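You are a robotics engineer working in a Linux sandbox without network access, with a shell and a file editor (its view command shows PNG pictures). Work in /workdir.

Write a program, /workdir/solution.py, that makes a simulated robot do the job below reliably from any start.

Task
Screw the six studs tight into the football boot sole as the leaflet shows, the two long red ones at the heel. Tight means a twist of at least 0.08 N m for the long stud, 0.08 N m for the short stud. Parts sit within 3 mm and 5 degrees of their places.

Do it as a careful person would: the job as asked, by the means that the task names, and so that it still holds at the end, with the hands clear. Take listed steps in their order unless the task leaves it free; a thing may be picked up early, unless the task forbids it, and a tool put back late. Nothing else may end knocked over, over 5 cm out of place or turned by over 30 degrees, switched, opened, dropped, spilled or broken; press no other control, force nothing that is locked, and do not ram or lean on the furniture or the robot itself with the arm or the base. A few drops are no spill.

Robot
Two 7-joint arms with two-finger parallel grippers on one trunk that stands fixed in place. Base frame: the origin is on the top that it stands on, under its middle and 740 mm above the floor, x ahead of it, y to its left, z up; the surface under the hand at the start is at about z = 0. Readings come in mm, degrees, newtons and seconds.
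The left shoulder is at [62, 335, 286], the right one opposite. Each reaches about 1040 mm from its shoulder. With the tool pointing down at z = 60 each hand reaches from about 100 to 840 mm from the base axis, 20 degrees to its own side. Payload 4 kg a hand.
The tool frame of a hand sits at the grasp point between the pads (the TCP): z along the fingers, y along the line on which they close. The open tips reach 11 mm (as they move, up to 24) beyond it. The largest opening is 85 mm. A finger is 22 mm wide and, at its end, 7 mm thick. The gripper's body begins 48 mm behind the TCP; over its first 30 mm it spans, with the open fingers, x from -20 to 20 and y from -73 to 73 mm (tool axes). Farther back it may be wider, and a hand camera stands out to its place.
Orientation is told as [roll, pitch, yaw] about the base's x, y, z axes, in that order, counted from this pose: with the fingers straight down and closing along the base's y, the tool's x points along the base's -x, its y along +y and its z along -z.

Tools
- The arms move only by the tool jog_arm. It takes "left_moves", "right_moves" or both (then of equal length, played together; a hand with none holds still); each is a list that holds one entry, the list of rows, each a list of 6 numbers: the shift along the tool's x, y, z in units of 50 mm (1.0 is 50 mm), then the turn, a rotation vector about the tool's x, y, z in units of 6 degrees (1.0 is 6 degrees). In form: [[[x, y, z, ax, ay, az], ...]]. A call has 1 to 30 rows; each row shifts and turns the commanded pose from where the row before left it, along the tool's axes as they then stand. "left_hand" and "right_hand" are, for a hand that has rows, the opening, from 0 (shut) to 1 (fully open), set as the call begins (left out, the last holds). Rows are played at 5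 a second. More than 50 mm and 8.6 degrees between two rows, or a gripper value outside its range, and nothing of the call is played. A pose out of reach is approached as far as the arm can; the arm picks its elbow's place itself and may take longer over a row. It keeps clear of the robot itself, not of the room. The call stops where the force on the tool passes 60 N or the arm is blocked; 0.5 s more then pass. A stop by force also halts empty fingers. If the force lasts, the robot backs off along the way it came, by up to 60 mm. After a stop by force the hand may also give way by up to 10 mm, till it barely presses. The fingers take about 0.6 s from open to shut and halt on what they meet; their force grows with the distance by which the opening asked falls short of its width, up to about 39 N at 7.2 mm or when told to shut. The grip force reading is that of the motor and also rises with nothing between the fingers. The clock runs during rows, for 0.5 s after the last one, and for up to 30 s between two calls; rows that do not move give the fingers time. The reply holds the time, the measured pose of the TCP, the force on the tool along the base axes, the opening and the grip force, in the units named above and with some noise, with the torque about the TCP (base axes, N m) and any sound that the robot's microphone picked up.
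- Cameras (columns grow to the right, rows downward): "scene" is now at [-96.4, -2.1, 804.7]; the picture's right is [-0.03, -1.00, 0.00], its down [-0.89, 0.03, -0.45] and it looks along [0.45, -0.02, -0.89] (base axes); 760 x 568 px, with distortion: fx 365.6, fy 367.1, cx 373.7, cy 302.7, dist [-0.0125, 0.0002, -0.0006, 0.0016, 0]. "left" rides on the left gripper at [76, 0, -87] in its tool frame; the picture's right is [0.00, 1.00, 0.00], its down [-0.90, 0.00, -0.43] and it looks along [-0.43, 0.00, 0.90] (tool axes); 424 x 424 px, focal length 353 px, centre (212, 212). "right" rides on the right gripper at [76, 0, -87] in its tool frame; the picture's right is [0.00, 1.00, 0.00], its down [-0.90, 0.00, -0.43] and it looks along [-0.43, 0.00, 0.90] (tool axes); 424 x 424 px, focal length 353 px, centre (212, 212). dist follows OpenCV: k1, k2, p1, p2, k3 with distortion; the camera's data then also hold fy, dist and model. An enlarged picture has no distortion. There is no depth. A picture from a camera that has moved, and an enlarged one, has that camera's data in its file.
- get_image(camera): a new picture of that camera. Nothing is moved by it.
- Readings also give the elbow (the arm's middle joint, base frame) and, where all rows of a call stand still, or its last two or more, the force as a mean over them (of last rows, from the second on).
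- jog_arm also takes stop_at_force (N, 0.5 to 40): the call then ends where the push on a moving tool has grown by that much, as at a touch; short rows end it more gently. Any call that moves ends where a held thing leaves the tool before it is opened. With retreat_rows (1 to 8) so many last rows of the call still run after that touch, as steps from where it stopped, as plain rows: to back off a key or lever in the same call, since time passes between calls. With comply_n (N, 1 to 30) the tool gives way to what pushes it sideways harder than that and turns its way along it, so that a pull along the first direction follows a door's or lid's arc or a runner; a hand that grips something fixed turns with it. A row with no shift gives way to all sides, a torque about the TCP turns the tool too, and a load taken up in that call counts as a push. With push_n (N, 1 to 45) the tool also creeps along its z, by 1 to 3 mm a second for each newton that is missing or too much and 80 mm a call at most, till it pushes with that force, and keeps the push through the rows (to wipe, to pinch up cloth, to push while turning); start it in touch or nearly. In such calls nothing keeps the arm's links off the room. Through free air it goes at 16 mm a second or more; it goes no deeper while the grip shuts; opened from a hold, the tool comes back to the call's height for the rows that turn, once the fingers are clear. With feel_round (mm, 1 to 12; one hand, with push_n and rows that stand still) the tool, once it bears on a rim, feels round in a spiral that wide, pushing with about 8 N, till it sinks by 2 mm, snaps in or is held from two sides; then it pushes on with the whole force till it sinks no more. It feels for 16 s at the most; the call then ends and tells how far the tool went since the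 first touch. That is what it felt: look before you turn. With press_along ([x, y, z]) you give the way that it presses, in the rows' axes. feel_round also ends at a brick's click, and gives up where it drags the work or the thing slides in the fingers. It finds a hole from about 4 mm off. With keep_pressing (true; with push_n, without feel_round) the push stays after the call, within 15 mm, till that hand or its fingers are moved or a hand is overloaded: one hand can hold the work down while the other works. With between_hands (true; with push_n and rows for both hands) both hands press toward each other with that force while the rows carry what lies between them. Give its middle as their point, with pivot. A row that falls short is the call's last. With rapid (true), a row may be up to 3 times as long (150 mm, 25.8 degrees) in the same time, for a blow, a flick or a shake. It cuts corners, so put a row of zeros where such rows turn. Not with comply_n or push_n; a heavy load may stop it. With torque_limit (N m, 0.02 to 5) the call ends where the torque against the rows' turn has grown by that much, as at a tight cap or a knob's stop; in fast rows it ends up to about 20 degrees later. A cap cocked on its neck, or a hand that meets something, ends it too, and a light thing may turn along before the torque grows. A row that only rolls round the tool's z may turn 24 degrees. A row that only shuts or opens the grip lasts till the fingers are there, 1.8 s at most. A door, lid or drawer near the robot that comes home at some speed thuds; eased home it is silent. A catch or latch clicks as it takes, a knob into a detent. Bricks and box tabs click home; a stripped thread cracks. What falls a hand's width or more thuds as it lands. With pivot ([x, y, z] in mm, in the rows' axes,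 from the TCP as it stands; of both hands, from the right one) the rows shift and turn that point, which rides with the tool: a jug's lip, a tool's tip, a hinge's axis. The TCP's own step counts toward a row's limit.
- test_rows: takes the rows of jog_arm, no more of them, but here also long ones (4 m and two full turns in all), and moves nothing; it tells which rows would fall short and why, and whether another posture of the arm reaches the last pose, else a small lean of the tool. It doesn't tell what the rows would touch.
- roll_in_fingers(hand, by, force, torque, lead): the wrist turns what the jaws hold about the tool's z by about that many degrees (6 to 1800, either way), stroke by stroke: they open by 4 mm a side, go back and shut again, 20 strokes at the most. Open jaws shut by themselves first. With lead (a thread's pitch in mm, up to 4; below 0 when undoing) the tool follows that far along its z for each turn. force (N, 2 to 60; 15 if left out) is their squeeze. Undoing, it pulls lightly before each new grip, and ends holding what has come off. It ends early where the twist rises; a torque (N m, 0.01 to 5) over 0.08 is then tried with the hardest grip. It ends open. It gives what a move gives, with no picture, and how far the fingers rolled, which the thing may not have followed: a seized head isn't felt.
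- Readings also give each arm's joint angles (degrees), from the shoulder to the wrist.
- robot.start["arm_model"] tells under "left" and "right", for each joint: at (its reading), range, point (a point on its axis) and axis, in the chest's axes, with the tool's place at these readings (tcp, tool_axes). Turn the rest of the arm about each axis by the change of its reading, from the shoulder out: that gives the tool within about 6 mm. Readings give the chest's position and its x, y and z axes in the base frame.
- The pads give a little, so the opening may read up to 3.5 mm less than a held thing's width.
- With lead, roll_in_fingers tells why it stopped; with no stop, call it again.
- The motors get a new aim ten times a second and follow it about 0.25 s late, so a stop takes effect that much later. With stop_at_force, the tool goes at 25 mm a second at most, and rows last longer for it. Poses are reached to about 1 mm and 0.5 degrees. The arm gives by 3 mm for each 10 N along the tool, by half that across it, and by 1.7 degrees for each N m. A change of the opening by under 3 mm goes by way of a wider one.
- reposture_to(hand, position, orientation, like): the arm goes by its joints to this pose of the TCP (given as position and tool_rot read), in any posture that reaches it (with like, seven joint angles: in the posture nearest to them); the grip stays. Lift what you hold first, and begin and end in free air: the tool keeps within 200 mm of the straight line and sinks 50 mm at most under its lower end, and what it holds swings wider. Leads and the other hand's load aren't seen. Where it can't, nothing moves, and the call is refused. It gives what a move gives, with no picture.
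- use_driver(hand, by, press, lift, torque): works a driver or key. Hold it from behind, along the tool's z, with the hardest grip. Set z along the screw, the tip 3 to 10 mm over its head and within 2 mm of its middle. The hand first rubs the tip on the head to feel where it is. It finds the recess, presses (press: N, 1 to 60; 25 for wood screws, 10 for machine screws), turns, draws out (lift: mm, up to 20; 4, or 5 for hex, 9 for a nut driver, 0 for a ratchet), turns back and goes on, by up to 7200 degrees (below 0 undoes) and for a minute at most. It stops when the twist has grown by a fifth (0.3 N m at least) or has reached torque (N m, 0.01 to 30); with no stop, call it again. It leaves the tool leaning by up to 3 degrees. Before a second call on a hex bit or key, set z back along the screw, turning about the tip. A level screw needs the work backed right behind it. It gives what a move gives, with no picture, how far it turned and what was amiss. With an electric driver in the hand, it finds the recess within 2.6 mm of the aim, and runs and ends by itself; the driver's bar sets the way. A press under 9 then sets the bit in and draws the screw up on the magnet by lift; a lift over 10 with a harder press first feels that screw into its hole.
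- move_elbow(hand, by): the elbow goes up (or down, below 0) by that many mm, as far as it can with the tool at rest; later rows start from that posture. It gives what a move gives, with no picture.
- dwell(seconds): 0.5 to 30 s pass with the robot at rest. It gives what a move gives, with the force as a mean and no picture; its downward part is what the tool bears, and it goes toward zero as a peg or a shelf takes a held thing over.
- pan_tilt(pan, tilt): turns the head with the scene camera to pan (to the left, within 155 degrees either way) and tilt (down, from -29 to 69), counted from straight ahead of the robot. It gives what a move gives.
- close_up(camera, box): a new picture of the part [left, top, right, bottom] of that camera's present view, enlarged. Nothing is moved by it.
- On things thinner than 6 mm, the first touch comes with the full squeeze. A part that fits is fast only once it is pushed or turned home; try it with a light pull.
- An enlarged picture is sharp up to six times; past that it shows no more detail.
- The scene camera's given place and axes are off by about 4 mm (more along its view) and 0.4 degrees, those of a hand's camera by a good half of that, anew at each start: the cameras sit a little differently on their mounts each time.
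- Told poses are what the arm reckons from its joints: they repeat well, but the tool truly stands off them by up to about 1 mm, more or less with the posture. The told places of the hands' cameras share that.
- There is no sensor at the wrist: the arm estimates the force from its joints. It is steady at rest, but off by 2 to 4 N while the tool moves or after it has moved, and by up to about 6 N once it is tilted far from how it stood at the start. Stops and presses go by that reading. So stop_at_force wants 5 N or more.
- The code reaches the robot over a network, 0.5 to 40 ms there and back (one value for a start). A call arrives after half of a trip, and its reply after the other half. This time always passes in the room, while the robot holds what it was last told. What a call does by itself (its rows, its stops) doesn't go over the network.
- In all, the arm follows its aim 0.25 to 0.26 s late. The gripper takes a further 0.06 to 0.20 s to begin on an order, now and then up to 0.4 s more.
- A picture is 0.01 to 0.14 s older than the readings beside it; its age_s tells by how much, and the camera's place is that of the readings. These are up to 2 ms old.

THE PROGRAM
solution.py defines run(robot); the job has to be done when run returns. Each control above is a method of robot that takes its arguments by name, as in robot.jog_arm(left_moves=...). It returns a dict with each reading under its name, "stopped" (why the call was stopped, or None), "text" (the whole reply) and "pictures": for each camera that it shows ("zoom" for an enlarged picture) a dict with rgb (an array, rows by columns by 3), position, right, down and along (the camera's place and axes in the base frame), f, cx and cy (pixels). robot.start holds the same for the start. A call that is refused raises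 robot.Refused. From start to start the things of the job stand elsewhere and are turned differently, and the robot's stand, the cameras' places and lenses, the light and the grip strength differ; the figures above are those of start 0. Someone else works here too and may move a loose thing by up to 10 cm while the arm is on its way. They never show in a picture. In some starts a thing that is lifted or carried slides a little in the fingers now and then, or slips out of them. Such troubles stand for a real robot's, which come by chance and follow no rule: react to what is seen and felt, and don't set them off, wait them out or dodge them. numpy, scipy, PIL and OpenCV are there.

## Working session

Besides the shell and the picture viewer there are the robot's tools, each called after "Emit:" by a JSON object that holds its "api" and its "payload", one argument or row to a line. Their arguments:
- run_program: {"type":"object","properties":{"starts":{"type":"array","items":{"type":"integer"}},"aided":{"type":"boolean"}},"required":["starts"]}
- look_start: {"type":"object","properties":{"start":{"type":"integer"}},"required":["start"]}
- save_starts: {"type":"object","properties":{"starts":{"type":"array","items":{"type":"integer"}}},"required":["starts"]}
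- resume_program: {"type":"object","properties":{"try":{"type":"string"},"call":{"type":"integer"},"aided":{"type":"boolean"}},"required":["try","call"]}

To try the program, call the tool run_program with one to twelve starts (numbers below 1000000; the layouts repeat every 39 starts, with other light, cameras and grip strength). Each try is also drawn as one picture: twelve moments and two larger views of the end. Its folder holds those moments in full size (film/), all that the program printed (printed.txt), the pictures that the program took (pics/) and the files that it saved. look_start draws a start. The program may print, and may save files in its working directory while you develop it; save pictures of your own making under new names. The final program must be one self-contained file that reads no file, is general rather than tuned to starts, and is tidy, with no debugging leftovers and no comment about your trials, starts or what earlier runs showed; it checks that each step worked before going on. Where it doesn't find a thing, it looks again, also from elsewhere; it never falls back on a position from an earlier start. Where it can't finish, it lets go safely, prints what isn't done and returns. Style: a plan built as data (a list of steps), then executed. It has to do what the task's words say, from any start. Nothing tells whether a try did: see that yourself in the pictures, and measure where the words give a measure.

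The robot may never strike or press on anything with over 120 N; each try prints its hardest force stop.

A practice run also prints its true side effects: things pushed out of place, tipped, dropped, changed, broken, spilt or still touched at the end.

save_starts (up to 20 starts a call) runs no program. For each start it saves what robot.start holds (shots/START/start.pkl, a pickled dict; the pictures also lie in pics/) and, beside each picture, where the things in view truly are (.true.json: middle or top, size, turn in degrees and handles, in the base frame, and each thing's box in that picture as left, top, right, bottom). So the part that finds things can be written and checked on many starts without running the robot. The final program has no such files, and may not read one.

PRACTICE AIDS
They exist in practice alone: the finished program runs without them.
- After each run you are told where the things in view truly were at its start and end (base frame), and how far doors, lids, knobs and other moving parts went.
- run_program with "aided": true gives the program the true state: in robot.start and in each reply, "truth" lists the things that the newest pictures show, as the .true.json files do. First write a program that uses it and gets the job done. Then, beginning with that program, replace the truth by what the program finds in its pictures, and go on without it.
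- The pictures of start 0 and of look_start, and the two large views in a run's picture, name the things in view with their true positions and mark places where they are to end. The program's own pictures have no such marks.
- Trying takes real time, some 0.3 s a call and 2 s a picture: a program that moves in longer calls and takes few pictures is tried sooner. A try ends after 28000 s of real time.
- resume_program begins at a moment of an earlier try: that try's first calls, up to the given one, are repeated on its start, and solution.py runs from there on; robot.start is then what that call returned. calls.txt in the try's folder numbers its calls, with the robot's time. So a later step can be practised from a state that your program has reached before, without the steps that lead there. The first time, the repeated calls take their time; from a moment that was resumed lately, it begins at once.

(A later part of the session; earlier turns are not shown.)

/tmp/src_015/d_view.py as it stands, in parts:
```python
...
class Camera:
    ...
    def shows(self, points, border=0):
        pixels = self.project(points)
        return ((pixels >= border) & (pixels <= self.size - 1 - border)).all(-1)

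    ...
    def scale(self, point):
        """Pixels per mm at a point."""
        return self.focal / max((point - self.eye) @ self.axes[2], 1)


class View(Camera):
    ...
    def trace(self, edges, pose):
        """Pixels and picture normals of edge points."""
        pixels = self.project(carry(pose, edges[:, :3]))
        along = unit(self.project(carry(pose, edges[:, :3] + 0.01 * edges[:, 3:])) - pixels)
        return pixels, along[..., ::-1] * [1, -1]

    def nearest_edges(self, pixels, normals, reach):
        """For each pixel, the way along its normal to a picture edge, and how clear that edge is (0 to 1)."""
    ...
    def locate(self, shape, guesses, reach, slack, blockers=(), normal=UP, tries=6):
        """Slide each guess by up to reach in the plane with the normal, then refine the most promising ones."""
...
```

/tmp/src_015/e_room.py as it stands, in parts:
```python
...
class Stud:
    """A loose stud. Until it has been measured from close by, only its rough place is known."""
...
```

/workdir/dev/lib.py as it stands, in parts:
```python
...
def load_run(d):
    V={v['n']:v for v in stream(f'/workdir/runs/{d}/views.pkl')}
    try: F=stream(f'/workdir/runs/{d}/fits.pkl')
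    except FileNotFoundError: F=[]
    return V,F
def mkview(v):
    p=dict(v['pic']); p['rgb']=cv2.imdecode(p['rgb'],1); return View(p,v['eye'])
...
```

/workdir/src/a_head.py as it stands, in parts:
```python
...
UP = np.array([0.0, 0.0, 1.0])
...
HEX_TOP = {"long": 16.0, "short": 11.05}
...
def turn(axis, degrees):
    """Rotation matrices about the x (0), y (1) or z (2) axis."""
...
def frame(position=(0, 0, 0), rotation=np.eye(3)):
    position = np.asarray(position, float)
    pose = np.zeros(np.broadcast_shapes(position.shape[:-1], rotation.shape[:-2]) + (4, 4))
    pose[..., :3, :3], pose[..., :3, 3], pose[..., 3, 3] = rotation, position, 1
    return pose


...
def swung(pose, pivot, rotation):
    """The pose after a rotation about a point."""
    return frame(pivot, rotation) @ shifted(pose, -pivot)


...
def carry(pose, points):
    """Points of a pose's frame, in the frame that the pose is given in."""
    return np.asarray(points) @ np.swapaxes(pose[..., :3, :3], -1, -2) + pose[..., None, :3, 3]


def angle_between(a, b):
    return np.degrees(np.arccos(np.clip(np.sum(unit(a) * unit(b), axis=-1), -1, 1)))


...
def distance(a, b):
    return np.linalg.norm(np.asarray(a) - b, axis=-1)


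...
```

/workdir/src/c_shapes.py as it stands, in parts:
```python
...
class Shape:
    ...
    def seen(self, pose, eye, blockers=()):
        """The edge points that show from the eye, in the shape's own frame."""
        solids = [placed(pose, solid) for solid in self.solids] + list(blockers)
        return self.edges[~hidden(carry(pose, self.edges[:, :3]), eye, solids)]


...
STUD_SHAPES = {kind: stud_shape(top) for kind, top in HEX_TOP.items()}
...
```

```bash
cd /workdir && cat src/f_plan.py
```

```text
# ---------------------------------------------------------------- the hand's form and its grasps

def mirrored(rows):
    return np.unique([(x, side * y, *rest) for x, y, *rest in rows for side in (-1, 1)], axis=0)


def pad_points():
    """Points on the fingers, from nearly shut on a stud to the work opening."""
    inner, tip = WORK_OPENING / 2, fingertip(2 * FLAT_RADIUS)
    ends = itertools.product(np.linspace(-PAD_HALF_WIDTH, PAD_HALF_WIDTH, 5),
                             (FLAT_RADIUS, inner, inner + 4.2, inner + 8.4), [tip])
    shafts = [(x, y, tip - back) for back in (9, 18, 28, PAD_LENGTH) for x in (-PAD_HALF_WIDTH, 0, PAD_HALF_WIDTH)
              for y in (FLAT_RADIUS, inner + 7 + back / 5)]
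    return mirrored([*ends, *shafts])


def body_balls():
    """Balls (x, y, z, radius) that cover the knuckles, the gripper's body, its cameras and the wrist."""
    knuckles = [(x, y, z, 12) for x in (-8, 8) for z, ys in ((-25, (10, 32)), (-48, (20, 52)), (-70, (20, 55)))
                for y in ys]
    return mirrored(knuckles + [(0, 30, -90, 20), (-44, 12, -92, 13), (-44, 12, -114, 13), (79, 0, -101, 25),
                                (50, 0, -115, 20), (65, 0, -151, 20), (65, 30, -151, 20), (0, 0, -112, 40),
                                (0, 0, -145, 44), (0, 0, -190, 47), (0, 0, -240, 52), (0, 0, -305, 58)])


PAD_POINTS, BODY_BALLS = pad_points(), body_balls()
RIM = 2    # grasps of this way and higher are on the flange; the lower ones are on the flats and the corners


def way_up(tools):
    """How far the hand has to rise before it may travel."""
    body = (carry(tools, BODY_BALLS[:, :3])[..., 2] - BODY_BALLS[:, 3]).min(-1)
    return TRAVEL_HEIGHT + 15 - np.minimum(body, carry(tools, PAD_POINTS)[..., 2].min(-1))


def hovering(tools):
    """Where the hand takes its last look. With the camera on top it stands back, or its load would hide the goal."""
    return shifted(tools, HOVER * UP - 60 * tools[..., 2, :1].clip(0, 0.8) * tools[..., :3, 2])


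def pad_depth(grasps, points):
    """How far inside the pads' outline points of a stud lie."""
    local = carry(inverse(grasps), points)
    return np.minimum(PAD_HALF_WIDTH - np.abs(local[..., 0]), fingertip(2 * FLAT_RADIUS) - local[..., 2])


def hex_grasps(top, radius, slant):
    """Grasps that close along y on the hexagon and keep off the flange, with their costs.

    The pads must reach well past the middle of the flats, and further still past the corners, or they ride up.
    """
    rotation, tip = FINGERS_DOWN @ turn(1, slant), fingertip(2 * FLAT_RADIUS)
    chord, spare = np.sqrt(FLANGE_RADIUS ** 2 - radius ** 2), 1.0 if radius > FLAT_RADIUS else 0.0
    flange = [(x * share, 0, z) for x in np.linspace(-chord, chord, 9) for share, z in ((1, 1.4), (0.6, FLANGE_TOP))]
    middle = np.outer(np.linspace(FLANGE_TOP, top, 24), UP)
    for aside in np.arange(-15, 15.1, 1.0):
        ends = np.array([(aside, 0, z) for z in np.arange(28, -8, -0.25)])
        grasps = frame(ends - tip * rotation[:, 2], rotation)
        clear = np.minimum.accumulate(-pad_depth(grasps, flange).max(1))
        for wanted in (1.2, 3.0, 4.8):
            grasp = grasps[max(np.sum(clear >= wanted) - 1, 0)]
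            hold = (top - FLANGE_TOP) * np.mean(np.clip((pad_depth(grasp, middle) - spare) / 4, 0, 1))
            overhang = max(0.0, -carry(grasp, PAD_POINTS)[:, 2].min())
            if hold >= 1.3 and overhang < 4.5:
                yield grasp, 6 / hold + 0.15 * overhang + 0.02 * abs(aside) + 0.3 * spare


def rim_grasp(slant, aside):
    """A grasp on the flange's rim, with its cost; it serves only to lay a stud down anew."""
    rotation, tip = FINGERS_DOWN @ turn(1, slant), fingertip(2 * FLAT_RADIUS)
    yield frame(0.6 * UP - rotation @ [aside, 0, tip - 4.5], rotation), 3 + 0.05 * abs(aside)


def grasp_table(top):
    """The tool's poses in the stud's frame, their costs and their families, which differ in the approach."""
    rows = []
    for slant in [*range(-170, -100, 10), *range(-100, 100, 5), *range(100, 181, 10)]:
        choices = [(range(0, 360, 60), hex_grasps(top, FLAT_RADIUS, slant)),
                   (range(30, 360, 60), hex_grasps(top, CORNER_RADIUS, slant))]
        choices += [(range(0, 360, 30), rim_grasp(slant, aside)) for aside in (-6, 0, 6) if slant % 10 == 0]
        for way, (azimuths, grasps) in enumerate(choices):
            rows += [(frame(rotation=turn(2, azimuth)) @ grasp, cost, (way, slant, azimuth))
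                     for grasp, cost in grasps for azimuth in azimuths]
    return [np.array(column) for column in zip(*rows)]


GRASPS = {kind: grasp_table(top) for kind, top in HEX_TOP.items()}


def best_of_each(costs, families):
    """The index of the cheapest workable member of each family, cheapest first."""
    order = np.argsort(costs)[:np.isfinite(costs).sum()]
    return order[np.sort(np.unique(families[order], axis=0, return_index=True)[1])] if len(order) else order


def crowding(gap, ease):
    """Nothing with room to spare, one at a touch, and infinite beyond."""
    return np.where(gap > 0, (1 - np.minimum(gap, ease) / ease) ** 2, np.inf)


# ---------------------------------------------------------------- planning

@dataclass
class Stroke:
    """A hand comes down on a goal: the joints to start from, and the tool's pose at the bottom."""
    cost: float = np.inf
    hand: str = None
    joints: np.ndarray = None
    tool: np.ndarray = None
    goal: np.ndarray = None
    swing: float = 0.0


def is_parked(joints):
    return np.abs(joints - PARKED).max() < 8


def cheapest(strokes):
    return min(strokes, key=lambda stroke: stroke.cost, default=Stroke())


class Planner:
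    """Chooses postures, grasps and routes. One arm works while the other one is parked."""

    def __init__(self, arms, room, joints):
        self.arms, self.room, self.joints = arms, room, joints
        self.random = np.random.default_rng(0)
        self.failed = []

    def arm_boxes(self, hand, joints):
        places, tool = self.arms[hand].chain(joints)
        return [self.column(hand), rod(places[1], places[3], 60), rod(places[3], places[5], 55),
                rod(places[5], tool[:3, 3], 70)]

    def column(self, hand):
        foot = self.arms[hand].foot
        return rod(foot * [1, 1, 0], foot + self.arms[hand].links[0] * UP, 56)

    def columns(self):
        return [self.column(hand) for hand in HANDS]

    def hand_gaps(self, hand, tools, boxes):
        """The room round the fingers, and round the rest of the hand."""
        boxes = boxes + [self.column(hand)]
        body = gaps(carry(tools, BODY_BALLS[:, :3]), boxes, 90) - BODY_BALLS[:, 3]
        return gaps(carry(tools, PAD_POINTS), boxes, 30).min(-1), body.min(-1)

    def arm_gap(self, hand, joints, boxes):
        """The room round the upper arm and forearm, also towards their own hand."""
        places, tool = self.arms[hand].chain(joints)
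        upper = np.linspace(places[..., 1, :], places[..., 3, :], 6, axis=-2)
        fore = np.linspace(places[..., 3, :], places[..., 5, :], 5, axis=-2)
        outside = gaps(np.concatenate([upper[..., 2:, :], fore], -2), boxes, 200).min(-1) - 60
        hand_balls = carry(tool, [(0, 0, 0), (0, 0, -70), (55, 0, -105), (45, 0, -150)])
        return np.minimum(outside, distance(upper[..., None, :, :], hand_balls[..., None, :]).min((-1, -2)) - 95)

    def reluctance(self, hand, tools):
        """The cost of reaching far, of changing arms, and of trying again what has failed."""
        costs = distance(tools[:, :2, 3], self.arms[hand].foot[:2]) / 600 + 0.15 * is_parked(self.joints(hand))
        for stroke in self.failed:
            alike = np.sum(tools[:, :3, :3] * stroke.tool[:3, :3], (1, 2)) > 2.8
            costs += 1.5 * (stroke.hand == hand) * (alike & (distance(tools[:, :3, 3], stroke.tool[:3, 3]) < 40))
        return costs

    def postures(self, hand, paths, boxes, angles=0.0):
        """For each path of tool poses, the cost of the best posture that can follow it, and its first joints.

        The angles tell how far the tool has swung clockwise at each pose.
        """
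        arm = self.arms[hand]
        sway = -ELBOW_SHARE * arm.signs[2] * np.asarray(angles)
        joints = np.stack([arm.solve(paths, third + sway, bend) for third in range(-90, 91, 15) for bend in (1, -1)], 1)
        slack = arm.slack(joints)
        slack[..., 3] = np.minimum(slack[..., 3], joints[..., 3] - 15) * 2
        with np.errstate(invalid="ignore"):
            workable = (slack > 8).all((2, 3)) & (np.abs(np.diff(joints, axis=2)) < 70).all((2, 3))
        chosen = joints[workable]
        costs = np.full(workable.shape, np.inf)
        costs[workable] = (crowding(slack[workable].min(1) - 8, 25).sum(1) + np.abs(chosen[..., 2]).max(1) / 200
                           + 3 * crowding(np.abs(chosen[..., 5]).min(1) - 8, 25)
                           + 2 * crowding(self.arm_gap(hand, chosen, boxes).min(1) - 15, 70)
                           + np.abs(chosen[:, 0] - self.joints(hand)).max(1) / 600)
        return costs.min(1), joints[np.arange(len(paths)), costs.argmin(1), 0]

    def others(self, hand, but=None):
        return self.room.obstacles(but) + self.arm_boxes(HANDS[hand == "left"], PARKED)

    def strokes(self, hand, tools, goals, extra=0.0, swing=0.0, slides=np.zeros(3), but=None, seeing=True):
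        """Rate ways to come down to tool poses, with the goal in sight, and then to swing clockwise or to slide."""
        goals, hovers = np.broadcast_to(goals, tools.shape), hovering(tools)
        boxes, pivots = self.others(hand, but), goals[:, :3, 3]
        sight = pivots - carry(hovers, [CAMERA_PLACE])[:, 0]
        tilts = angle_between(tools[:, :3, 2], -UP)
        costs = extra + np.where(tilts < 96, tilts / 45, np.inf) + self.reluctance(hand, tools)
        if seeing:
            costs += crowding(70 - angle_between(sight, -UP), 25)
            costs += crowding(27 - angle_between(sight, tools[:, :3, :3] @ CAMERA_AXES[2]), 3)
        shares = np.linspace(0, 1, int(np.ceil(swing / 25 + distance(slides, 0).max() / 15)) + 1)
        paths = np.stack([hovers] + [shifted(swung(tools, pivots, turn(2, -share * swing)), share * slides)
                                     for share in shares], 1)
        for k in range(1, paths.shape[1]):
            live = np.isfinite(costs)
            pads, body = self.hand_gaps(hand, paths[live, k], boxes)
            costs[live] += (2 * crowding(pads - 0.7, 3) + 2 * crowding(body - 3, 20)) / len(shares)
        live = np.flatnonzero(np.isfinite(costs))
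        paths[live, 0, 2, 3] += np.maximum(way_up(hovers[live]), 0)
        posture_costs, joints = self.postures(hand, paths[live], boxes, [0, *shares * swing])
        total = costs[live] + posture_costs + crowding(self.hand_gaps(hand, paths[live, 0], boxes)[1] - 5, 20)
        return {i: Stroke(cost, hand, first, tools[i], goals[i], swing)
                for i, cost, first in zip(live, total, joints) if np.isfinite(cost)}

    def viewpoint(self, hand, point, away):
        """A posture from which the hand's camera sees a point over the fingertips."""
        turns = [turn(2, yaw) @ FINGERS_DOWN @ turn(1, pitch) @ turn(0, roll)
                 for yaw in range(0, 360, 20) for pitch in (-15, 0, 15, 30, 45) for roll in (-25, 0, 25)]
        sight = turn(1, -15) @ UP
        tools = frame(point - np.array(turns) @ (CAMERA_PLACE + away * sight), np.array(turns))
        costs, joints = self.postures(hand, tools[:, None], self.others(hand))
        costs += ((angle_between(tools[:, :3, :3] @ sight, -UP) - 15) / 15) ** 2 + self.reluctance(hand, tools)
        costs += crowding(np.minimum(*self.hand_gaps(hand, tools, self.others(hand) + [slab(TRAVEL_HEIGHT)])) - 8, 20)
        eyes = carry(tools, [CAMERA_PLACE])[:, 0]
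        tall = self.room.furniture() + self.room.sole_boxes() + self.columns()
        costs += 3 * crowding(gaps(np.linspace(point + 25 * UP, eyes, 12), tall, 30).min(0), 20).clip(0, 2)
        best = costs.argmin()
        return Stroke(costs[best], hand, joints[best], tools[best])

    def pickups(self, hand, stud, but=None):
        """The best stroke for each family of grasps, cheapest first, and the families."""
        grasps, costs, families = GRASPS[stud.kind]
        tools = stud.pose @ grasps
        live = np.flatnonzero(tools[:, 2, 2] < -0.25)
        boxes = self.room.obstacles(but or stud)
        room = np.concatenate([gaps(carry(tools[batch], PAD_POINTS), boxes, 4).min(1)
                               for batch in np.array_split(live, 24)])
        live = live[best_of_each(costs[live] + 2 * crowding(room - 0.7, 3), families[live])]
        strokes = self.strokes(hand, tools[live], stud.pose, costs[live], but=but or stud)
        return sorted(((stroke, families[live[i]]) for i, stroke in strokes.items()), key=lambda pair: pair[0].cost)

    def seating(self, hand, held, socket, but=None):
        """The best stroke that sets a stud, held so in the tool's frame, on a socket and starts its thread."""
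        goals = frame(self.room.socket(socket) + (THREAD_LENGTH - 1) * UP, turn(2, np.arange(0, 360, 10)))
        return cheapest(self.strokes(hand, goals @ inverse(held), goals, swing=CATCH_TURN, but=but).values())

    def rolling(self, hand, stud, socket):
        """The best stroke that takes a seated stud by its flats, with as wide a swing as there is room for."""
        height = fingertip(2 * FLAT_RADIUS) + FLANGE_TOP + 1.6
        tools = stud @ frame(height * UP, turn(2, np.arange(0, 360, 60)) @ FINGERS_DOWN)
        return cheapest(stroke for swing, cost in ((180, 0.0), (120, 0.6), (60, 2.0))
                        for stroke in self.strokes(hand, tools, stud, cost, swing, but=socket).values())

    def direct(self, stud, sockets, but=None):
        """The cheapest way to take a stud straight to one of the sockets: its cost and the pickup."""
        best = np.inf, Stroke()
        for hand in HANDS:
            tried = set()
            for pickup, (way, slant, _) in self.pickups(hand, stud, but):
                if way < RIM and slant not in tried and pickup.cost + 0.5 < best[0]:
                    tried.add(slant)
                    held = inverse(pickup.tool) @ stud.pose
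                    cost = pickup.cost + min(self.seating(hand, held, name, but or stud).cost for name in sockets)
                    best = min(best, (cost, pickup), key=lambda option: option[0])
        return best

    def rests(self, kind, but=None):
        """Poses in which to let go of a stud at free places on the table, each with the cost of going on from there."""
        places = flat_poses(np.arange(160, 600, 40), np.arange(-520, 560, 40))[:, :3, 3]
        things = [box for box in self.room.obstacles(but) if box.pose[2, 3] >= 0] + self.columns()
        room = np.minimum(gaps(places + 10 * UP, things, 130), self.room.inside_table(places))
        costs = 2 * crowding(room - 40, 90) + (distance(places, (400, 0, 0)) / 300) ** 2
        rests = []
        for _ in range(4):
            place, cost = places[costs.argmin()], costs.min()
            costs[distance(places, place) < 130] = np.inf
            for (tilt, onward), drop in itertools.product(REST_COSTS.items(), (0.5, 5.0)):
                height = drop - lowest_point(kind, frame(rotation=turn(1, tilt)))[2]
                rests += [(frame(place + height * UP, turn(2, yaw) @ turn(1, tilt)), cost + onward + 0.4 * drop)
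                          for yaw in range(0, 360, 45 if tilt % 180 else 360)]
        return rests

    def laying(self, hand, held, rests, but=None):
        """The best stroke that puts a held stud down on one of the rests."""
        spins = frame(rotation=turn(2, np.arange(0, 360, 20)))
        goals = np.concatenate([pose @ spins for pose, _ in rests])
        onward = np.repeat([cost for _, cost in rests], len(spins))
        return cheapest(self.strokes(hand, goals @ inverse(held), goals, onward, but=but, seeing=False).values())

    def relayed(self, stud, rests):
        """The cheapest way to take a stud to a rest first: its cost and the pickup."""
        best = np.inf, Stroke()
        for hand in HANDS:
            tried = set()
            for pickup, (way, slant, _) in self.pickups(hand, stud):
                if (way, slant) not in tried and pickup.cost + REST_COSTS[0] + 1 < best[0]:
                    tried.add((way, slant))
                    cost = pickup.cost + self.laying(hand, inverse(pickup.tool) @ stud.pose, rests, stud).cost
                    best = min(best, (cost, pickup), key=lambda option: option[0])
        return best

    def nudging(self, hand, stud):
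        """The best stroke that pushes a stud into the open with the back of a finger; its goal is where it gets to."""
        choices = itertools.product(range(0, 360, 15), (0, 180), (-50, -25, 0, 25, 50), (-25, 0, 25), (-4, 0, 4), (-6, 2))
        yaw, flip, pitch, roll, aside, height = np.array(list(choices)).T
        across, along = np.moveaxis(turn(2, yaw)[:, :, :2], 2, 0)
        tools = frame(stud.middle + aside[:, None] * across - 15 * along,
                      turn(2, yaw) @ turn(0, roll) @ FINGERS_DOWN @ turn(1, pitch))
        tools = tools @ frame([0, -WORK_OPENING / 2 - PAD_THICKNESS, -fingertip(WORK_OPENING)], turn(2, flip))
        tools[:, 2, 3] += stud.middle[2] + height - carry(tools, PAD_POINTS)[..., 2].min(1)
        track = stud.middle + np.linspace(0.2, 1, 5)[:, None, None] * PUSH * along
        things = self.room.obstacles(stud) + self.columns()
        room = gaps(track, [box for box in things if box.pose[2, 3] + box.half[2] > stud.middle[2] - 4], 60)
        extra = (crowding(room.min(0) - 5, 5) + 6 * crowding(room[-1], 60)
                 + 8 * crowding(gaps(track[-1], self.columns() + self.room.furniture(), 200), 200)
                 + crowding(self.room.inside_table(track[-1]) - 30, 60)
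                 + 2 * crowding(pad_depth(tools, [stud.middle])[:, 0] + 5, 9))
        goals = shifted(stud.pose, PUSH * along)
        return cheapest(self.strokes(hand, tools, goals, extra, 0, (PUSH + 5) * along, stud, False).values())

    def route(self, hand, goal, holding):
        """Joint waypoints to the goal. A held stud stays low and over the table if that can be done."""
        arm, start, other = self.arms[hand], self.joints(hand), HANDS[hand == "left"]
        boxes = self.room.furniture() + self.arm_boxes(other, self.joints(other))

        def clearance(joints):
            tools = arm.chain(joints)[1]
            room = np.minimum(np.minimum(*self.hand_gaps(hand, tools, boxes + [slab(TRAVEL_HEIGHT)])),
                              self.arm_gap(hand, joints, boxes) - 10)
            if holding:
                room = np.minimum(room, np.minimum(self.room.inside_table(tools[:, :3, 3]) - 50, 380 - tools[:, 2, 3]))
            return np.minimum(room, arm.slack(joints).min(1) * 4)

        needed = min(15.0, clearance(np.array([start, goal])).min() - 2)
        middles = start + self.random.choice([0, 0.25, 0.5, 0.75, 1], (3000, 1)) * (goal - start)
        nodes = middles + self.random.normal(size=(3000, 7)) * self.random.uniform(5, 50, (3000, 1))
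        nodes = np.vstack([start, goal, nodes[clearance(nodes) > 20][:250]])
        lengths = np.linalg.norm((nodes[:, None] - nodes) * [2, 3, 1.5, 2, 1, 1, 0.7], axis=-1) + 40
        checked = set()
        for _ in range(1500):
            before, path = dijkstra(lengths, indices=1, return_predecessors=True)[1], [0]
            while path[-1] != 1 and before[path[-1]] >= 0:
                path.append(before[path[-1]])
            if path[-1] != 1:
                break
            for a, b in set(zip(path, path[1:])) - checked:
                steps = np.linspace(nodes[a], nodes[b], int(np.abs(nodes[a] - nodes[b]).max() / 2) + 2)
                if clearance(steps).min() < needed:
                    lengths[a, b] = lengths[b, a] = 0
                    break
                checked.add((a, b))
            else:
                return [leg for a, b in zip(path, path[1:]) for leg in self.legs(arm, nodes[a], nodes[b])]
        if holding:
            return self.route(hand, goal, False)
        raise Trouble(f"the {hand} arm has no free way")

    def legs(self, arm, start, goal):
        """Split a joint move until the tool keeps near the straight line on each leg, as reposture_to wants."""
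        way = arm.chain(np.linspace(start, goal, 21))[1][:, :3, 3]
        if (distance(way, np.linspace(way[0], way[-1], 21)).max() < 150
                and way[:, 2].min() > min(way[0, 2], way[-1, 2]) - 35):
            return [goal]
        return self.legs(arm, start, (start + goal) / 2) + self.legs(arm, (start + goal) / 2, goal)
```

```bash
cd /workdir && cat src/g_find.py; cat build.sh; cat dev/trace.py; cat dev/sum.sh; cat /tmp/t6.py; cat dev/lib.py; cat dev/ed.py
```

```text
# ---------------------------------------------------------------- finding things in pictures

FLAT_SLACK = (10, 10, 0.01, 0.01, 0.01, 3)


def find_table(view):
    return view.search(TABLE_SHAPE, flat_poses(np.arange(520, 960, 10), np.arange(380, 900, 10)), 10, FLAT_SLACK)


def find_leaflet(view, corner):
    poses = flat_poses(corner[0] - np.arange(120, 440, 12), corner[1] - np.arange(190, 1000, 14), np.arange(-21, 22, 3))
    return view.search(LEAFLET_SHAPE, poses, 14, FLAT_SLACK)


def balanced(view):
    """The picture's three colours, with the cast taken out."""
    rgb = cv2.GaussianBlur(view.rgb, (0, 0), 1.0).astype(np.float32) + 4
    ratios = (rgb / rgb[..., 1:2]).reshape(-1, 3)[::7]
    greyish = ratios[np.abs(ratios - 1).max(1) < 0.16]
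    return np.moveaxis(rgb / (np.median(greyish, axis=0) if len(greyish) > 500 else 1), -1, 0)


def colour_masks(view):
    r, g, b = balanced(view)
    return {"red": (r > 1.9 * g) & (r > 1.7 * b) & (g < 1.35 * b), "teal": (g > 1.25 * r) & (b > 1.15 * r),
            "tan": (r > 1.1 * g) & (r < 1.8 * g) & (g > 1.18 * b)}


def patches(view, mask, height, least, most):
    """The middle pixels of a mask's patches whose size, at that height, is in the range (mm²); largest first."""
    _, _, stats, middles = cv2.connectedComponentsWithStats(mask.astype(np.uint8))
    sized = [(area / view.scale(view.hit(middle, height * UP)) ** 2, middle)
             for area, middle in zip(stats[1:, cv2.CC_STAT_AREA], middles[1:]) if area > 8]
    return [middle for area, middle in sorted(sized, key=lambda entry: -entry[0]) if least < area < most]


def find_anchored(view, shape, pixels, anchors, height):
    """Fit a level shape, given that one of its anchors shows at one of the pixels."""
    spins = turn(2, np.arange(0, 360, 3))
    poses = [frame(view.hit(pixel, height * UP) - spins @ [*anchor, height], spins)
             for pixel in pixels for anchor in anchors]
    if not poses:
        return 0.0, None
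    score, pose = view.search(shape, np.concatenate(poses), 7, FLAT_SLACK)
    return score * min(1.0, 2 * view.shows(carry(pose, shape.edges[:, :3])).mean()), pose


def on_table(view, room, pixels, height):
    """Those of the pixels that look on the table, not on the furniture."""
    places = np.reshape([view.hit(pixel, height * UP) for pixel in pixels], (-1, 3))
    free = ~hidden(places, view.eye, [box.solid() for box in room.screens()]) & (room.inside_table(places) > 10)
    return [pixel for pixel, keep in zip(pixels, free) if keep]


def find_sole(view, room):
    masks = colour_masks(view)
    pixels = on_table(view, room, patches(view, masks["teal"] | masks["red"], SOCKET_HEIGHT, 110, 520), SOCKET_HEIGHT)
    return find_anchored(view, SOLE_SHAPE, pixels[:12], SOCKETS.values(), SOCKET_HEIGHT)


def is_socket(view, room, socket, blockers):
    """Whether the sole round the place of a socket looks like that socket's part of it, and no other's."""
    place = room.socket(socket)
    reaches = view.scale(place) * np.array([4, 3, 2, 1.5, 1])
    scores = {name: view.refine(SOLE_SHAPE, shifted(room.sole, place - room.socket(name)), (1, 1, 1, 0.01, 0.01, 2),
                                reaches, blockers)[0] for name in SOCKETS}
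    return scores[socket] >= 0.8 * max(scores.values())


def find_boards(view, room):
    """Scores and poses of the boards in a picture."""
    pixels = on_table(view, room, patches(view, colour_masks(view)["tan"], HOLDER_HEIGHT, 1000, 2800), HOLDER_HEIGHT)
    boards = []
    for pixel in pixels:
        if all(distance(view.hit(pixel, HOLDER_HEIGHT * UP), pose[:3, 3]) > 90 for _, pose in boards):
            score, pose = find_anchored(view, BOARD_SHAPE, [pixel], HOLDERS, HOLDER_HEIGHT)
            if score > 0.35:
                boards.append((score, pose))
    return boards


def sole_mask(view, room, grow):
    """Where the sole shows, grown by that many mm."""
    mask = np.zeros(view.rgb.shape[:2], np.uint8)
    if room.sole is None:
        return mask > 0
    for height in (SOLE_HEIGHT, SOLE_HEIGHT - 8)[:1 + (grow > 0)]:
        corners = view.project(carry(room.sole, [(x, y, height) for x, y in SOLE_OUTLINE]))
        cv2.fillPoly(mask, [corners.clip(-5000, 5000).astype(np.int32)], 1)
    size = int(2 * abs(grow) * min(view.scale(room.sole[:3, 3]), 3)) | 1
    return (cv2.dilate if grow > 0 else cv2.erode)(mask, np.ones((size, size), np.uint8)) > 0


def find_spots(view, room, blockers):
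    """Rough places of what look like loose studs: red patches, and grey ones that stand out from their ground."""
    scale = view.scale(view.hit(view.size / 2, 10 * UP))
    colours = balanced(view)
    light, grey = colours.mean(0), np.ptp(colours, axis=0) < 0.2 * colours.max(0)
    ground = cv2.medianBlur(light.clip(0, 255).astype(np.uint8), int(50 * scale) | 1)
    red = colour_masks(view)["red"]
    on_sole = sole_mask(view, room, -3) & (light < 0.72 * ground) & (colours[1] < 1.03 * colours[0])
    silver = grey & np.where(sole_mask(view, room, 3), on_sole, light > 1.2 * ground)
    silver &= cv2.dilate(red.astype(np.uint8), np.ones((int(6 * scale) | 1,) * 2, np.uint8)) == 0
    joiner = cv2.getStructuringElement(cv2.MORPH_ELLIPSE, (int(7 * scale) | 1,) * 2)
    thinner = cv2.getStructuringElement(cv2.MORPH_ELLIPSE, (int(4 * scale) | 1,) * 2)
    spots = []
    for kind, mask in (("long", red), ("short", silver)):
        joined = cv2.morphologyEx(mask.astype(np.uint8), cv2.MORPH_CLOSE, joiner)
        lumps = cv2.morphologyEx(joined, cv2.MORPH_OPEN, thinner)
        for pixel in on_table(view, room, patches(view, lumps, 15, 35, 900), 15):
            ray = np.array([view.hit(pixel, z * UP) for z in range(70, 9, -1)])
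            middle = ray[np.argmax(ray[:, 2] - room.height(ray) < 10.5)]
            taken = any(distance(middle[:2], room.socket(name)[:2]) < 17 for name in room.seated)
            if not taken and not hidden(middle[None], view.eye, blockers)[0]:
                spots.append(Stud(kind, frame(middle - UP * (HEX_TOP[kind] / 2 - 1))))
    return spots


def resting_turns():
    """Ways in which a loose stud may rest: upright, upside down, lying or leaning."""
    ways = [(0, 360, 10), (180, 360, 10), (100, 15, 30), (48, 20, 20), (24, 30, 20), (74, 30, 30), (126, 30, 30)]
    return np.array([turn(2, yaw) @ turn(1, tilt) @ turn(2, spin) for tilt, yaw_step, spin_step in ways
                     for yaw in range(0, 360, yaw_step) for spin in range(0, 60, spin_step)])


def slid_to_height(pose, eye, point, height):
    """Slide a pose along the line of sight until its point is at the height."""
    return shifted(pose, (point - eye) * (height - point[2]) / (point - eye)[2])


def measure_loose(view, room, spot, blockers):
    """Fit a stud at a spot, and set it down on what it most likely rests on."""
    shape, turns = STUD_SHAPES[spot.kind], resting_turns()
    guesses = frame(spot.middle - turns[:, :, 2] * (HEX_TOP[spot.kind] / 2 - 1), turns)
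    score, pose = view.locate(shape, guesses, 9, (3, 3, 3, 10, 10, 10), blockers, tries=14)
    tilt = angle_between(pose[:3, 2], UP)
    if tilt < 5 or tilt > 175:
        pose = swung(pose, Stud(spot.kind, pose).middle, onto(pose[:3, 2], UP * np.sign(pose[2, 2])))
    lowest = lowest_point(spot.kind, pose)
    level = room.height(lowest[None])[0]
    if level == HOLDER_HEIGHT and tilt < 5 and any(distance(lowest[:2], h[:2, 3]) < 5 for h in room.holders()):
        level -= THREAD_LENGTH
    if abs(lowest[2] - level) < 6:
        pose = slid_to_height(pose, view.eye, lowest, level)
    return score, Stud(spot.kind, pose, True)


#!/bin/bash
cd /workdir; cat src/*.py "$@" > solution.py; python3 -m pyflakes solution.py 2>/dev/null; python3 -c "import ast;ast.parse(open('solution.py').read())"


# ---- development tracing
import pickle, time, sys, traceback, resource
np.set_printoptions(precision=2,suppress=True,linewidth=200)
LOG=open('log.txt','w'); VIEWS=[0]; JOB=[None]
def log(*a):
    t=JOB[0].body.readings['t'] if JOB[0] else 0
    print(f'{t:7.1f}',*a,file=LOG,flush=True)
def pz(p): return 'None' if p is None else f"{p[:3,3].round(2)} tilt {angle_between(p[:3,2],UP):.1f} az {heading(p[:3,2]):.0f} x {heading(p[:3,0]):.1f}"
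def wrap(cls,name,after):
    old=getattr(cls,name) if cls else globals()[name]
    def new(*a,**k):
        t0=time.process_time(); r=old(*a,**k); after(r,time.process_time()-t0,*a,**k); return r
    if cls: setattr(cls,name,new)
    else: globals()[name]=new
def enter(name):
    old=getattr(Job,name)
    def new(self,*a,**k):
        JOB[0]=self; log('>>',name,*[x for x in a if isinstance(x,str)]); return old(self,*a,**k)
    setattr(Job,name,new)
for n in 'prepare survey seat tighten recover pick nudge put_down set_in inspect clear_hands'.split(): enter(n)
def _order(r,dt,self,control,**k):
    if 'truth' in r and r['truth']: self.truth=r['truth']
    if control in('close_up','get_image','pan_tilt','dwell'): return
    h=k.get('hand') or ('left' if 'left_moves' in k else 'right'); T=self.tool(h)
    extra=[l for l in r["text"].split("\n") if "joints allow" not in l and not l.startswith(('left_','right_','chest','head','t:')) and l.strip()]
    if control=='roll_in_fingers' or len(k.get(h+'_moves',[[]])[0])>16: extra.append(f'q {self.joints(h).round()}')
    if control=='reposture_to': extra.append(f"dq {np.abs(self.joints(h)-k['like']).max():.0f} q {self.joints(h).round()}")
    log('  ',control[:4],h[0],T[:3,3],'tilt',angle_between(T[:3,2],-UP).round(1),'F',r[h+'_wrist_force'],'w',r[h+'_grip_width'],r['stopped'] or '',*extra)
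wrap(Body,'order',_order)
def _view(r,dt,self,picture,eye):
    VIEWS[0]+=1; self.n=VIEWS[0]; j=JOB[0]
    pic=dict(picture); pic['rgb']=cv2.imencode('.png',picture['rgb'])[1]
    with open('views.pkl','ab') as f: pickle.dump(dict(n=self.n,pic=pic,eye=eye,room={k:([(s.kind,s.pose,s.measured) for s in v] if k=='studs' else v) for k,v in vars(j.room).items()},readings={k:v for k,v in j.body.readings.items() if k not in('pictures','truth','arm_model')},truth=getattr(j.body,'truth',None)),f)
wrap(View,'__init__',_view)
def _locate(r,dt,self,shape,guesses,*a,**k):
    name=[n for n,s in dict(STUD_SHAPES,socket=SOCKET_SHAPE,pads=PADS_SHAPE).items() if s is shape][0]
    log('   view',self.n,name,f'{r[0]:.2f}',pz(r[1]),'d',r[1][:3,3]-guesses[0][:3,3] if len(guesses)<50 else '',f'{dt:.1f}s')
    with open('fits.pkl','ab') as f: pickle.dump((self.n,name,r[0],r[1],np.array(guesses[0]),a,k),f)
wrap(View,'locate',_locate)
wrap(None,'find_spots',lambda r,dt,v,*a:log('   view',v.n,'spots',[(s.kind,*s.middle.round().astype(int).tolist()) for s in r]))
wrap(None,'find_boards',lambda r,dt,v,*a:r and log('   view',v.n,'boards',[(round(s,2),p[:2,3],heading(p[:3,0]).round(1)) for s,p in r]))
wrap(None,'find_sole',lambda r,dt,v,*a:r[0]>.2 and log('   view',v.n,'sole',round(r[0],2),r[1][:2,3],heading(r[1][:3,0]).round(1)))
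wrap(None,'measure_loose',lambda r,dt,v,*a:log('   loose',pz(r[1].pose)))
wrap(Body,'calibrate',lambda r,dt,s,h:log('   camera',h,s.camera_places[h]-CAMERA_PLACE))
wrap(Job,'measure_load',lambda r,dt,s:log('   load',s.load.pose[:3,3],'slant',np.degrees(np.arctan2(s.load.pose[0,2],-s.load.pose[2,2])).round(1),'side',np.degrees(s.load.pose[1,2]).round(1)))
def _pick(old):
    def new(self,stud,stroke):
        if stroke.hand:
            G=inverse(stroke.tool)@stud.pose; log('   planned',stroke.hand,round(stroke.cost,1),G[:3,3],'slant',np.degrees(np.arctan2(G[0,2],-G[2,2])).round(1),'spin',(heading(inverse(G)[:3,1])%60).round())
        return old(self,stud,stroke)
    return new
Job.pick=_pick(Job.pick)
def _direct(r,dt,self,stud,sockets,but=None):
    if stud in self.room.studs: log('   direct',round(r[0],1),f'{dt:.1f}s')
wrap(Planner,'direct',_direct)
wrap(Planner,'relayed',lambda r,dt,*a:log('   relayed',round(r[0],1),f'{dt:.1f}s'))
wrap(Planner,'route',lambda r,dt,*a:dt>2 and log('   route',len(r),f'{dt:.1f}s'))
def _sw(old):
    def new(self,hand,joints,*a):
        try: return old(self,hand,joints,*a)
        except Refusal: log('   REFUSED',hand,self.joints(hand).round(),joints.round()); raise
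    return new
Body.swing_to=_sw(Body.swing_to)
def _iss(r,dt,view,room,socket,blockers):
    place=room.socket(socket); reaches=view.scale(place)*np.array([4,3,2,1.5,1])
    log('   view',view.n,'is_socket',r,socket,np.array([view.refine(SOLE_SHAPE,shifted(room.sole,place-room.socket(n)),(1,1,1,.01,.01,2),reaches,blockers)[0] for n in SOCKETS]))
wrap(None,'is_socket',_iss)
def _st(old):
    def new(self,stroke):
        if stroke.hand: log('   stroke',stroke.hand,round(stroke.cost,1),'swing',stroke.swing)
        return old(self,stroke)
    return new
Job.start=_st(Job.start)
for _s in PLAN: _s.action=getattr(Job,_s.action.__name__)
_Trouble=Trouble.__init__
def _tr(self,*a): log('..' if 'was refused' in str(a) else '!!',*a); Exception.__init__(self,*a)
Trouble.__init__=_tr
_run=run
def run(robot):
    try: _run(robot)
    except BaseException: log(traceback.format_exc()); raise
    finally: print('end',JOB[0].body.readings['t'],sorted(JOB[0].tight),resource.getrusage(0).ru_maxrss//1000,'MB',round(time.process_time()),'cpu')
#!/bin/bash
# usage: sum.sh run  -> troubles and ends
for d in /workdir/runs/$1_start*; do echo "== ${d##*_} $(tail -1 $d/printed.txt) | seat $(grep -c '>> set_in' $d/log.txt) pick $(grep -c '>> pick' $d/log.txt) put $(grep -c '>> put_down' $d/log.txt) insp $(grep -c '>> inspect' $d/log.txt)"; grep -E '!!|REFUSED|Error|heard' $d/log.txt | sed -E 's/tilt.*heard/heard/' | cut -c1-${2:-130} | head -${3:-8}; done
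exec(open('/workdir/dev/lib.py').read())
import re
T,Fa=[],[]
for d in sorted(glob.glob('/workdir/runs/01[457]_start*')):
    V,F=load_run(d.split('/')[-1])
    for n,name,sc,pose,g,a,k in F:
        if name in HEX_TOP and k.get('tries')==14 and V[n]['truth']:
            c=carry(pose,[[0,0,(HEX_TOP[name]-2.5)/2]])[0]
            dd=min([distance(c,t['centre']) for t in V[n]['truth'] if t['name'].startswith(name)]+[999])
            (T if dd<8 else Fa).append((round(sc,2),d.split('/')[-1],n,round(dd)))
print(len(T),sorted(T)[:14]); print(len(Fa),sorted(Fa)[::-1][:25])
import pickle, glob, json, time, sys, os
for _f in sorted(glob.glob('/workdir/src/*.py')): exec(compile(open(_f).read(),_f,'exec'))
np.set_printoptions(precision=2,suppress=True,linewidth=170)
def tool_of(l,h): return frame(l[h+'_position'],Rotation.from_euler('xyz',l[h+'_tool_rot'],degrees=True).as_matrix()@FINGERS_DOWN)
def overlay(v,items,sc=1,text=''):
    im=(255*(v.rgb[...,::-1]/255.)**.7).astype(np.uint8); im=cv2.resize(im,None,fx=sc,fy=sc,interpolation=cv2.INTER_AREA if sc<1 else cv2.INTER_CUBIC)
    for shape,pose,*b in items:
        for u in (v.project(carry(pose,shape.seen(pose,v.eye,*b)[:,:3]))+.5)*sc-.5: cv2.circle(im,(int(u[0]*16),int(u[1]*16)),12,(0,255,0),-1,cv2.LINE_AA,4)
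    cv2.putText(im,text,(3,14),0,.45,(0,255,255)); return im
def sheet(ims,cols,name='/workdir/pics/m.png'):
    ims=list(ims)+[ims[0]*0]*(-len(ims)%cols); cv2.imwrite(name,np.vstack([np.hstack(ims[i:i+cols]) for i in range(0,len(ims),cols)]))
def start_view(s):
    d=pickle.load(open(f'/workdir/shots/{s}/start.pkl','rb')); p=dict(d['pictures']['scene'])
    K=np.array([[p['f'],0,p['cx']-.5],[0,p.get('fy',p['f']),p['cy']-.5],[0,0,1]]); N=K.copy(); N[1,1]=N[0,0]
    p['rgb']=cv2.undistort(p['rgb'],K,np.array(p.get('dist',[0]*5),float),None,N)
    return View(p,p['position']), json.load(open(f'/workdir/shots/{s}/pics/000_scene.true.json'))['things']
def stream(path):
    out=[]
    with open(path,'rb') as f:
        while True:
            try: out.append(pickle.load(f))
            except EOFError: return out
def load_run(d):
    V={v['n']:v for v in stream(f'/workdir/runs/{d}/views.pkl')}
    try: F=stream(f'/workdir/runs/{d}/fits.pkl')
    except FileNotFoundError: F=[]
    return V,F
def mkview(v):
    p=dict(v['pic']); p['rgb']=cv2.imdecode(p['rgb'],1); return View(p,v['eye'])
def shape_of(name): return dict(STUD_SHAPES,socket=SOCKET_SHAPE,pads=PADS_SHAPE)[name]
def sub(p,old,new,count=1):
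    p='/workdir/'+p; s=open(p).read(); assert old in s,(p,old); open(p,'w').write(s.replace(old,new,count))
def between(p,a,b,new):
    p='/workdir/'+p; s=open(p).read(); i=s.index(a); j=s.index(b,i) if b else len(s); open(p,'w').write(s[:i]+new+s[j:])
```

View /workdir/pics/m.png

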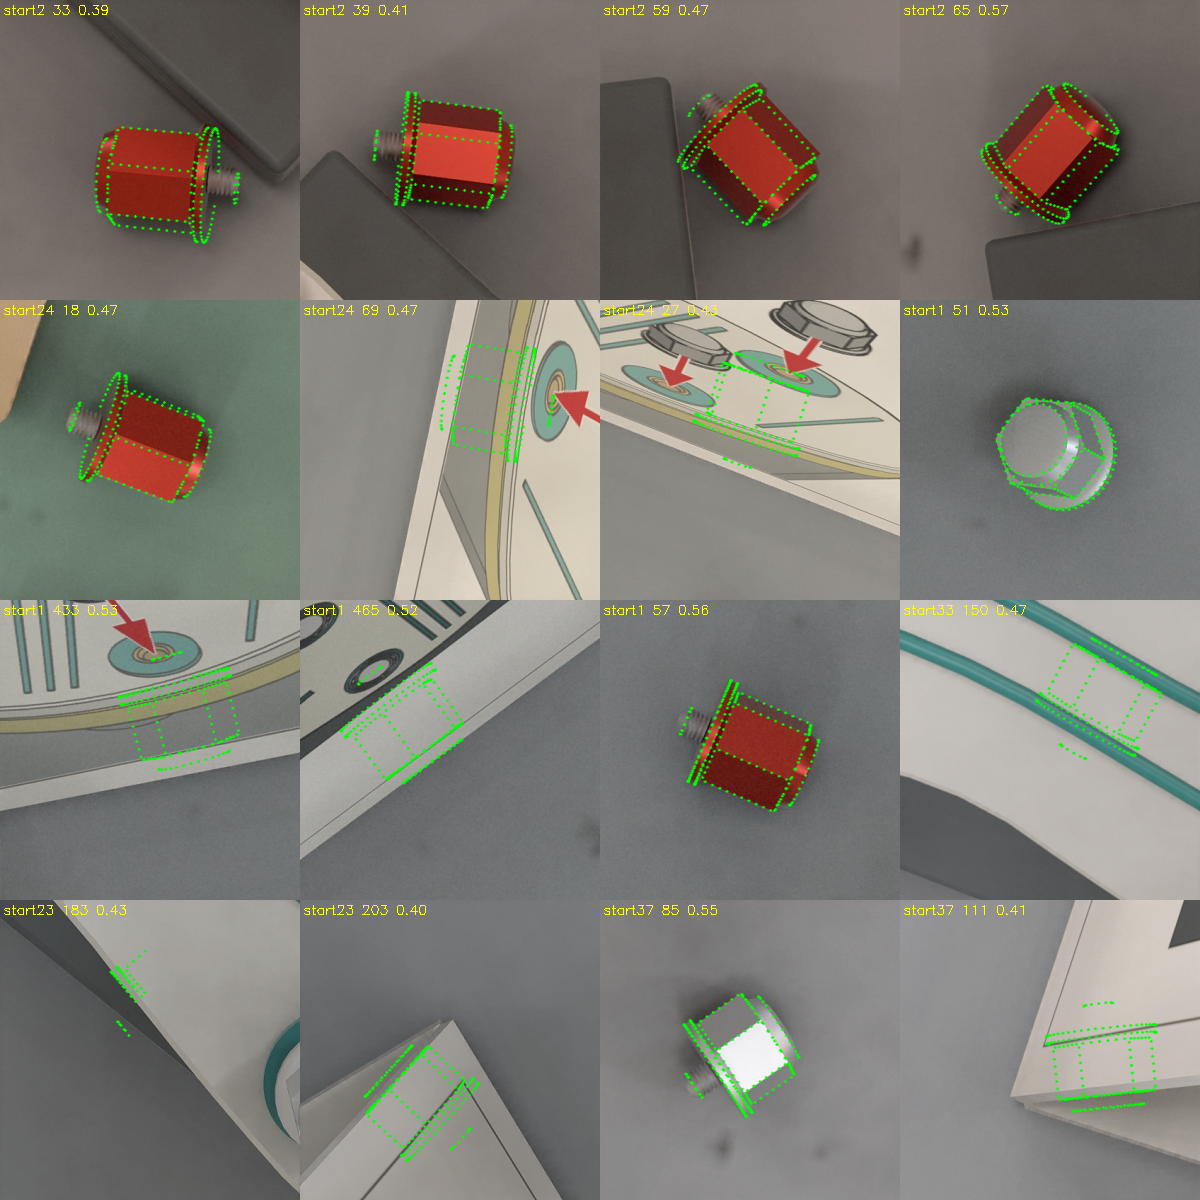

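```bash
cd /workdir && cat > /tmp/t7.py <<'E'
exec(open('/workdir/dev/lib.py').read())
import re
from scipy.linalg import eigh
def balance(v,shape,pose,blockers):
    e=shape.seen(pose,v.eye,blockers); e=e[v.shows(carry(pose,e[:,:3]),3)]
    if len(e)<20: return 0,len(e)
    px,nm=v.trace(e,pose); g,c=v.nearest_edges(px,nm,max(v.scale(pose[:3,3])*.2,1.5))
    m=c*np.exp(-(g/1.3)**2)
    return eigh((nm.T*m)@nm,nm.T@nm+1e-3*np.eye(2))[0][0],len(e)
rows=[]
for d in sorted(glob.glob('/workdir/runs/01[457]_start*')):
    V,F=load_run(d.split('/')[-1])
    for n,name,sc,pose,g,a,k in F:
        if name in HEX_TOP and k.get('tries')==14 and V[n]['truth'] and sc>.25:
            c=carry(pose,[[0,0,(HEX_TOP[name]-2.5)/2]])[0]
            dd=min([distance(c,t['centre']) for t in V[n]['truth'] if t['name'].startswith(name)]+[999])
            if dd<8 and sc>.7 and n%4: continue
            v=mkview(V[n]); shape=STUD_SHAPES[name]; bl=a[2]
            b,ne=balance(v,shape,pose,bl)
            t0=time.time()
            st=Stud(name,pose)
            wob=[Rotation.from_rotvec(w,degrees=True).as_matrix() for w in [0*UP,*(12*v.axes[:2]),*(-12*v.axes[:2])]]
            gs=[swung(pose,st.middle,w)@frame(rotation=turn(2,s)) for w in wob for s in range(0,60,10)]
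            s2,p2=v.locate(shape,gs,2,(3,3,3,10,10,10),bl,tries=10) if sc<.7 else (sc,pose)
            if s2<sc: s2,p2=sc,pose
            b2,_=balance(v,shape,p2,bl)
            rows.append((dd<8,d.split('/')[-1],n,name,round(sc,2),round(b,2),ne,round(s2,2),round(b2,2),round(dd),round(angle_between(pose[:3,2],p2[:3,2])),round(time.time()-t0,1)))
T=[r[1:] for r in rows if r[0]]; Fa=[r[1:] for r in rows if not r[0]]
print(len(T))
for r in sorted(T,key=lambda r:r[4])[:25]: print(*r)
print(len(Fa))
for r in sorted(Fa,key=lambda r:-r[7])[:25]: print(*r)
E
time python3 /tmp/t7.py
```

```text
81
015_start2 33 long 0.39 0.35 170 0.68 0.63 7 4 0.3
015_start2 45 long 0.41 0.35 210 0.43 0.39 4 0 0.3
015_start24 18 long 0.47 0.36 175 0.71 0.67 2 0 0.3
015_start2 39 long 0.41 0.39 184 0.63 0.59 4 2 0.3
015_start2 59 long 0.47 0.44 174 0.7 0.65 1 3 0.3
017_start1 57 long 0.56 0.48 205 0.56 0.48 2 0 0.3
015_start37 85 short 0.55 0.5 203 0.63 0.6 1 3 0.3
015_start2 65 long 0.57 0.52 183 0.69 0.66 1 1 0.3
015_start1 51 short 0.53 0.53 192 0.71 0.68 1 2 0.3
017_start33 48 long 0.63 0.53 162 0.73 0.71 2 0 0.3
015_start1 26 long 0.6 0.54 203 0.6 0.54 1 0 0.3
015_start1 33 long 0.6 0.54 196 0.6 0.55 1 0 0.3
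015_start1 10 long 0.61 0.55 196 0.61 0.55 1 0 0.3
015_start15 23 long 0.63 0.55 193 0.63 0.55 1 0 0.3
017_start1 10 long 0.61 0.56 192 0.62 0.56 1 0 0.3
015_start24 53 short 0.63 0.58 148 0.63 0.58 1 0 0.3
015_start24 62 short 0.65 0.58 148 0.66 0.58 1 0 0.3
015_start24 83 short 0.65 0.58 147 0.65 0.58 1 0 0.3
015_start6 163 short 0.62 0.58 185 0.65 0.63 1 2 0.3
015_start7 34 long 0.61 0.58 176 0.7 0.65 2 1 0.3
015_start11 68 short 0.64 0.6 168 0.64 0.6 1 0 0.3
015_start2 9 long 0.65 0.6 178 0.65 0.6 1 0 0.3
015_start37 71 short 0.65 0.6 164 0.65 0.6 1 0 0.3
017_start6 64 short 0.64 0.6 180 0.64 0.6 1 0 0.3
015_start6 44 short 0.65 0.61 181 0.65 0.61 2 0 0.3
66
017_start1 160 short 0.36 0.14 198 0.38 0.23 311 0 0.3
015_start24 27 short 0.43 0.09 191 0.52 0.16 188 2 0.3
017_start1 348 short 0.29 0.12 181 0.33 0.15 136 0 0.3
017_start1 412 short 0.46 0.11 198 0.49 0.15 302 0 0.3
017_start1 220 short 0.39 0.09 198 0.44 0.14 383 1 0.3
017_start1 320 short 0.34 0.11 204 0.37 0.14 450 0 0.3
017_start1 539 short 0.37 0.1 204 0.38 0.14 308 0 0.3
017_start1 269 short 0.36 0.1 197 0.42 0.13 480 0 0.3
017_start1 511 short 0.35 0.06 199 0.38 0.13 345 0 0.3
017_start1 162 short 0.33 0.12 203 0.33 0.12 369 0 0.3
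017_start1 352 short 0.34 0.11 177 0.36 0.12 157 0 0.3
017_start1 143 short 0.36 0.1 203 0.37 0.11 197 0 0.3
017_start1 279 short 0.34 0.11 193 0.34 0.11 739 0 0.3
017_start1 381 short 0.41 0.06 203 0.43 0.11 514 0 0.3
017_start1 384 short 0.31 0.06 176 0.34 0.11 107 0 0.3
017_start1 392 short 0.36 0.1 199 0.37 0.11 783 0 0.3
017_start1 495 short 0.32 0.11 198 0.34 0.11 492 0 0.3
017_start1 559 short 0.26 0.11 161 0.28 0.11 89 0 0.3
017_start1 342 short 0.33 0.13 204 0.35 0.1 410 0 0.3
017_start1 346 short 0.35 0.08 181 0.36 0.1 83 0 0.3
017_start1 430 short 0.35 0.09 199 0.36 0.1 202 0 0.3
017_start1 459 short 0.37 0.11 204 0.38 0.1 323 0 0.3
017_start1 463 short 0.27 0.09 176 0.3 0.1 105 0 0.2
015_start12 44 short 0.35 0.1 204 0.36 0.09 325 0 0.3
015_start37 111 short 0.41 0.07 197 0.42 0.09 176 0 0.3
real	0m38.032s
user	0m37.059s
sys	0m0.332s
```

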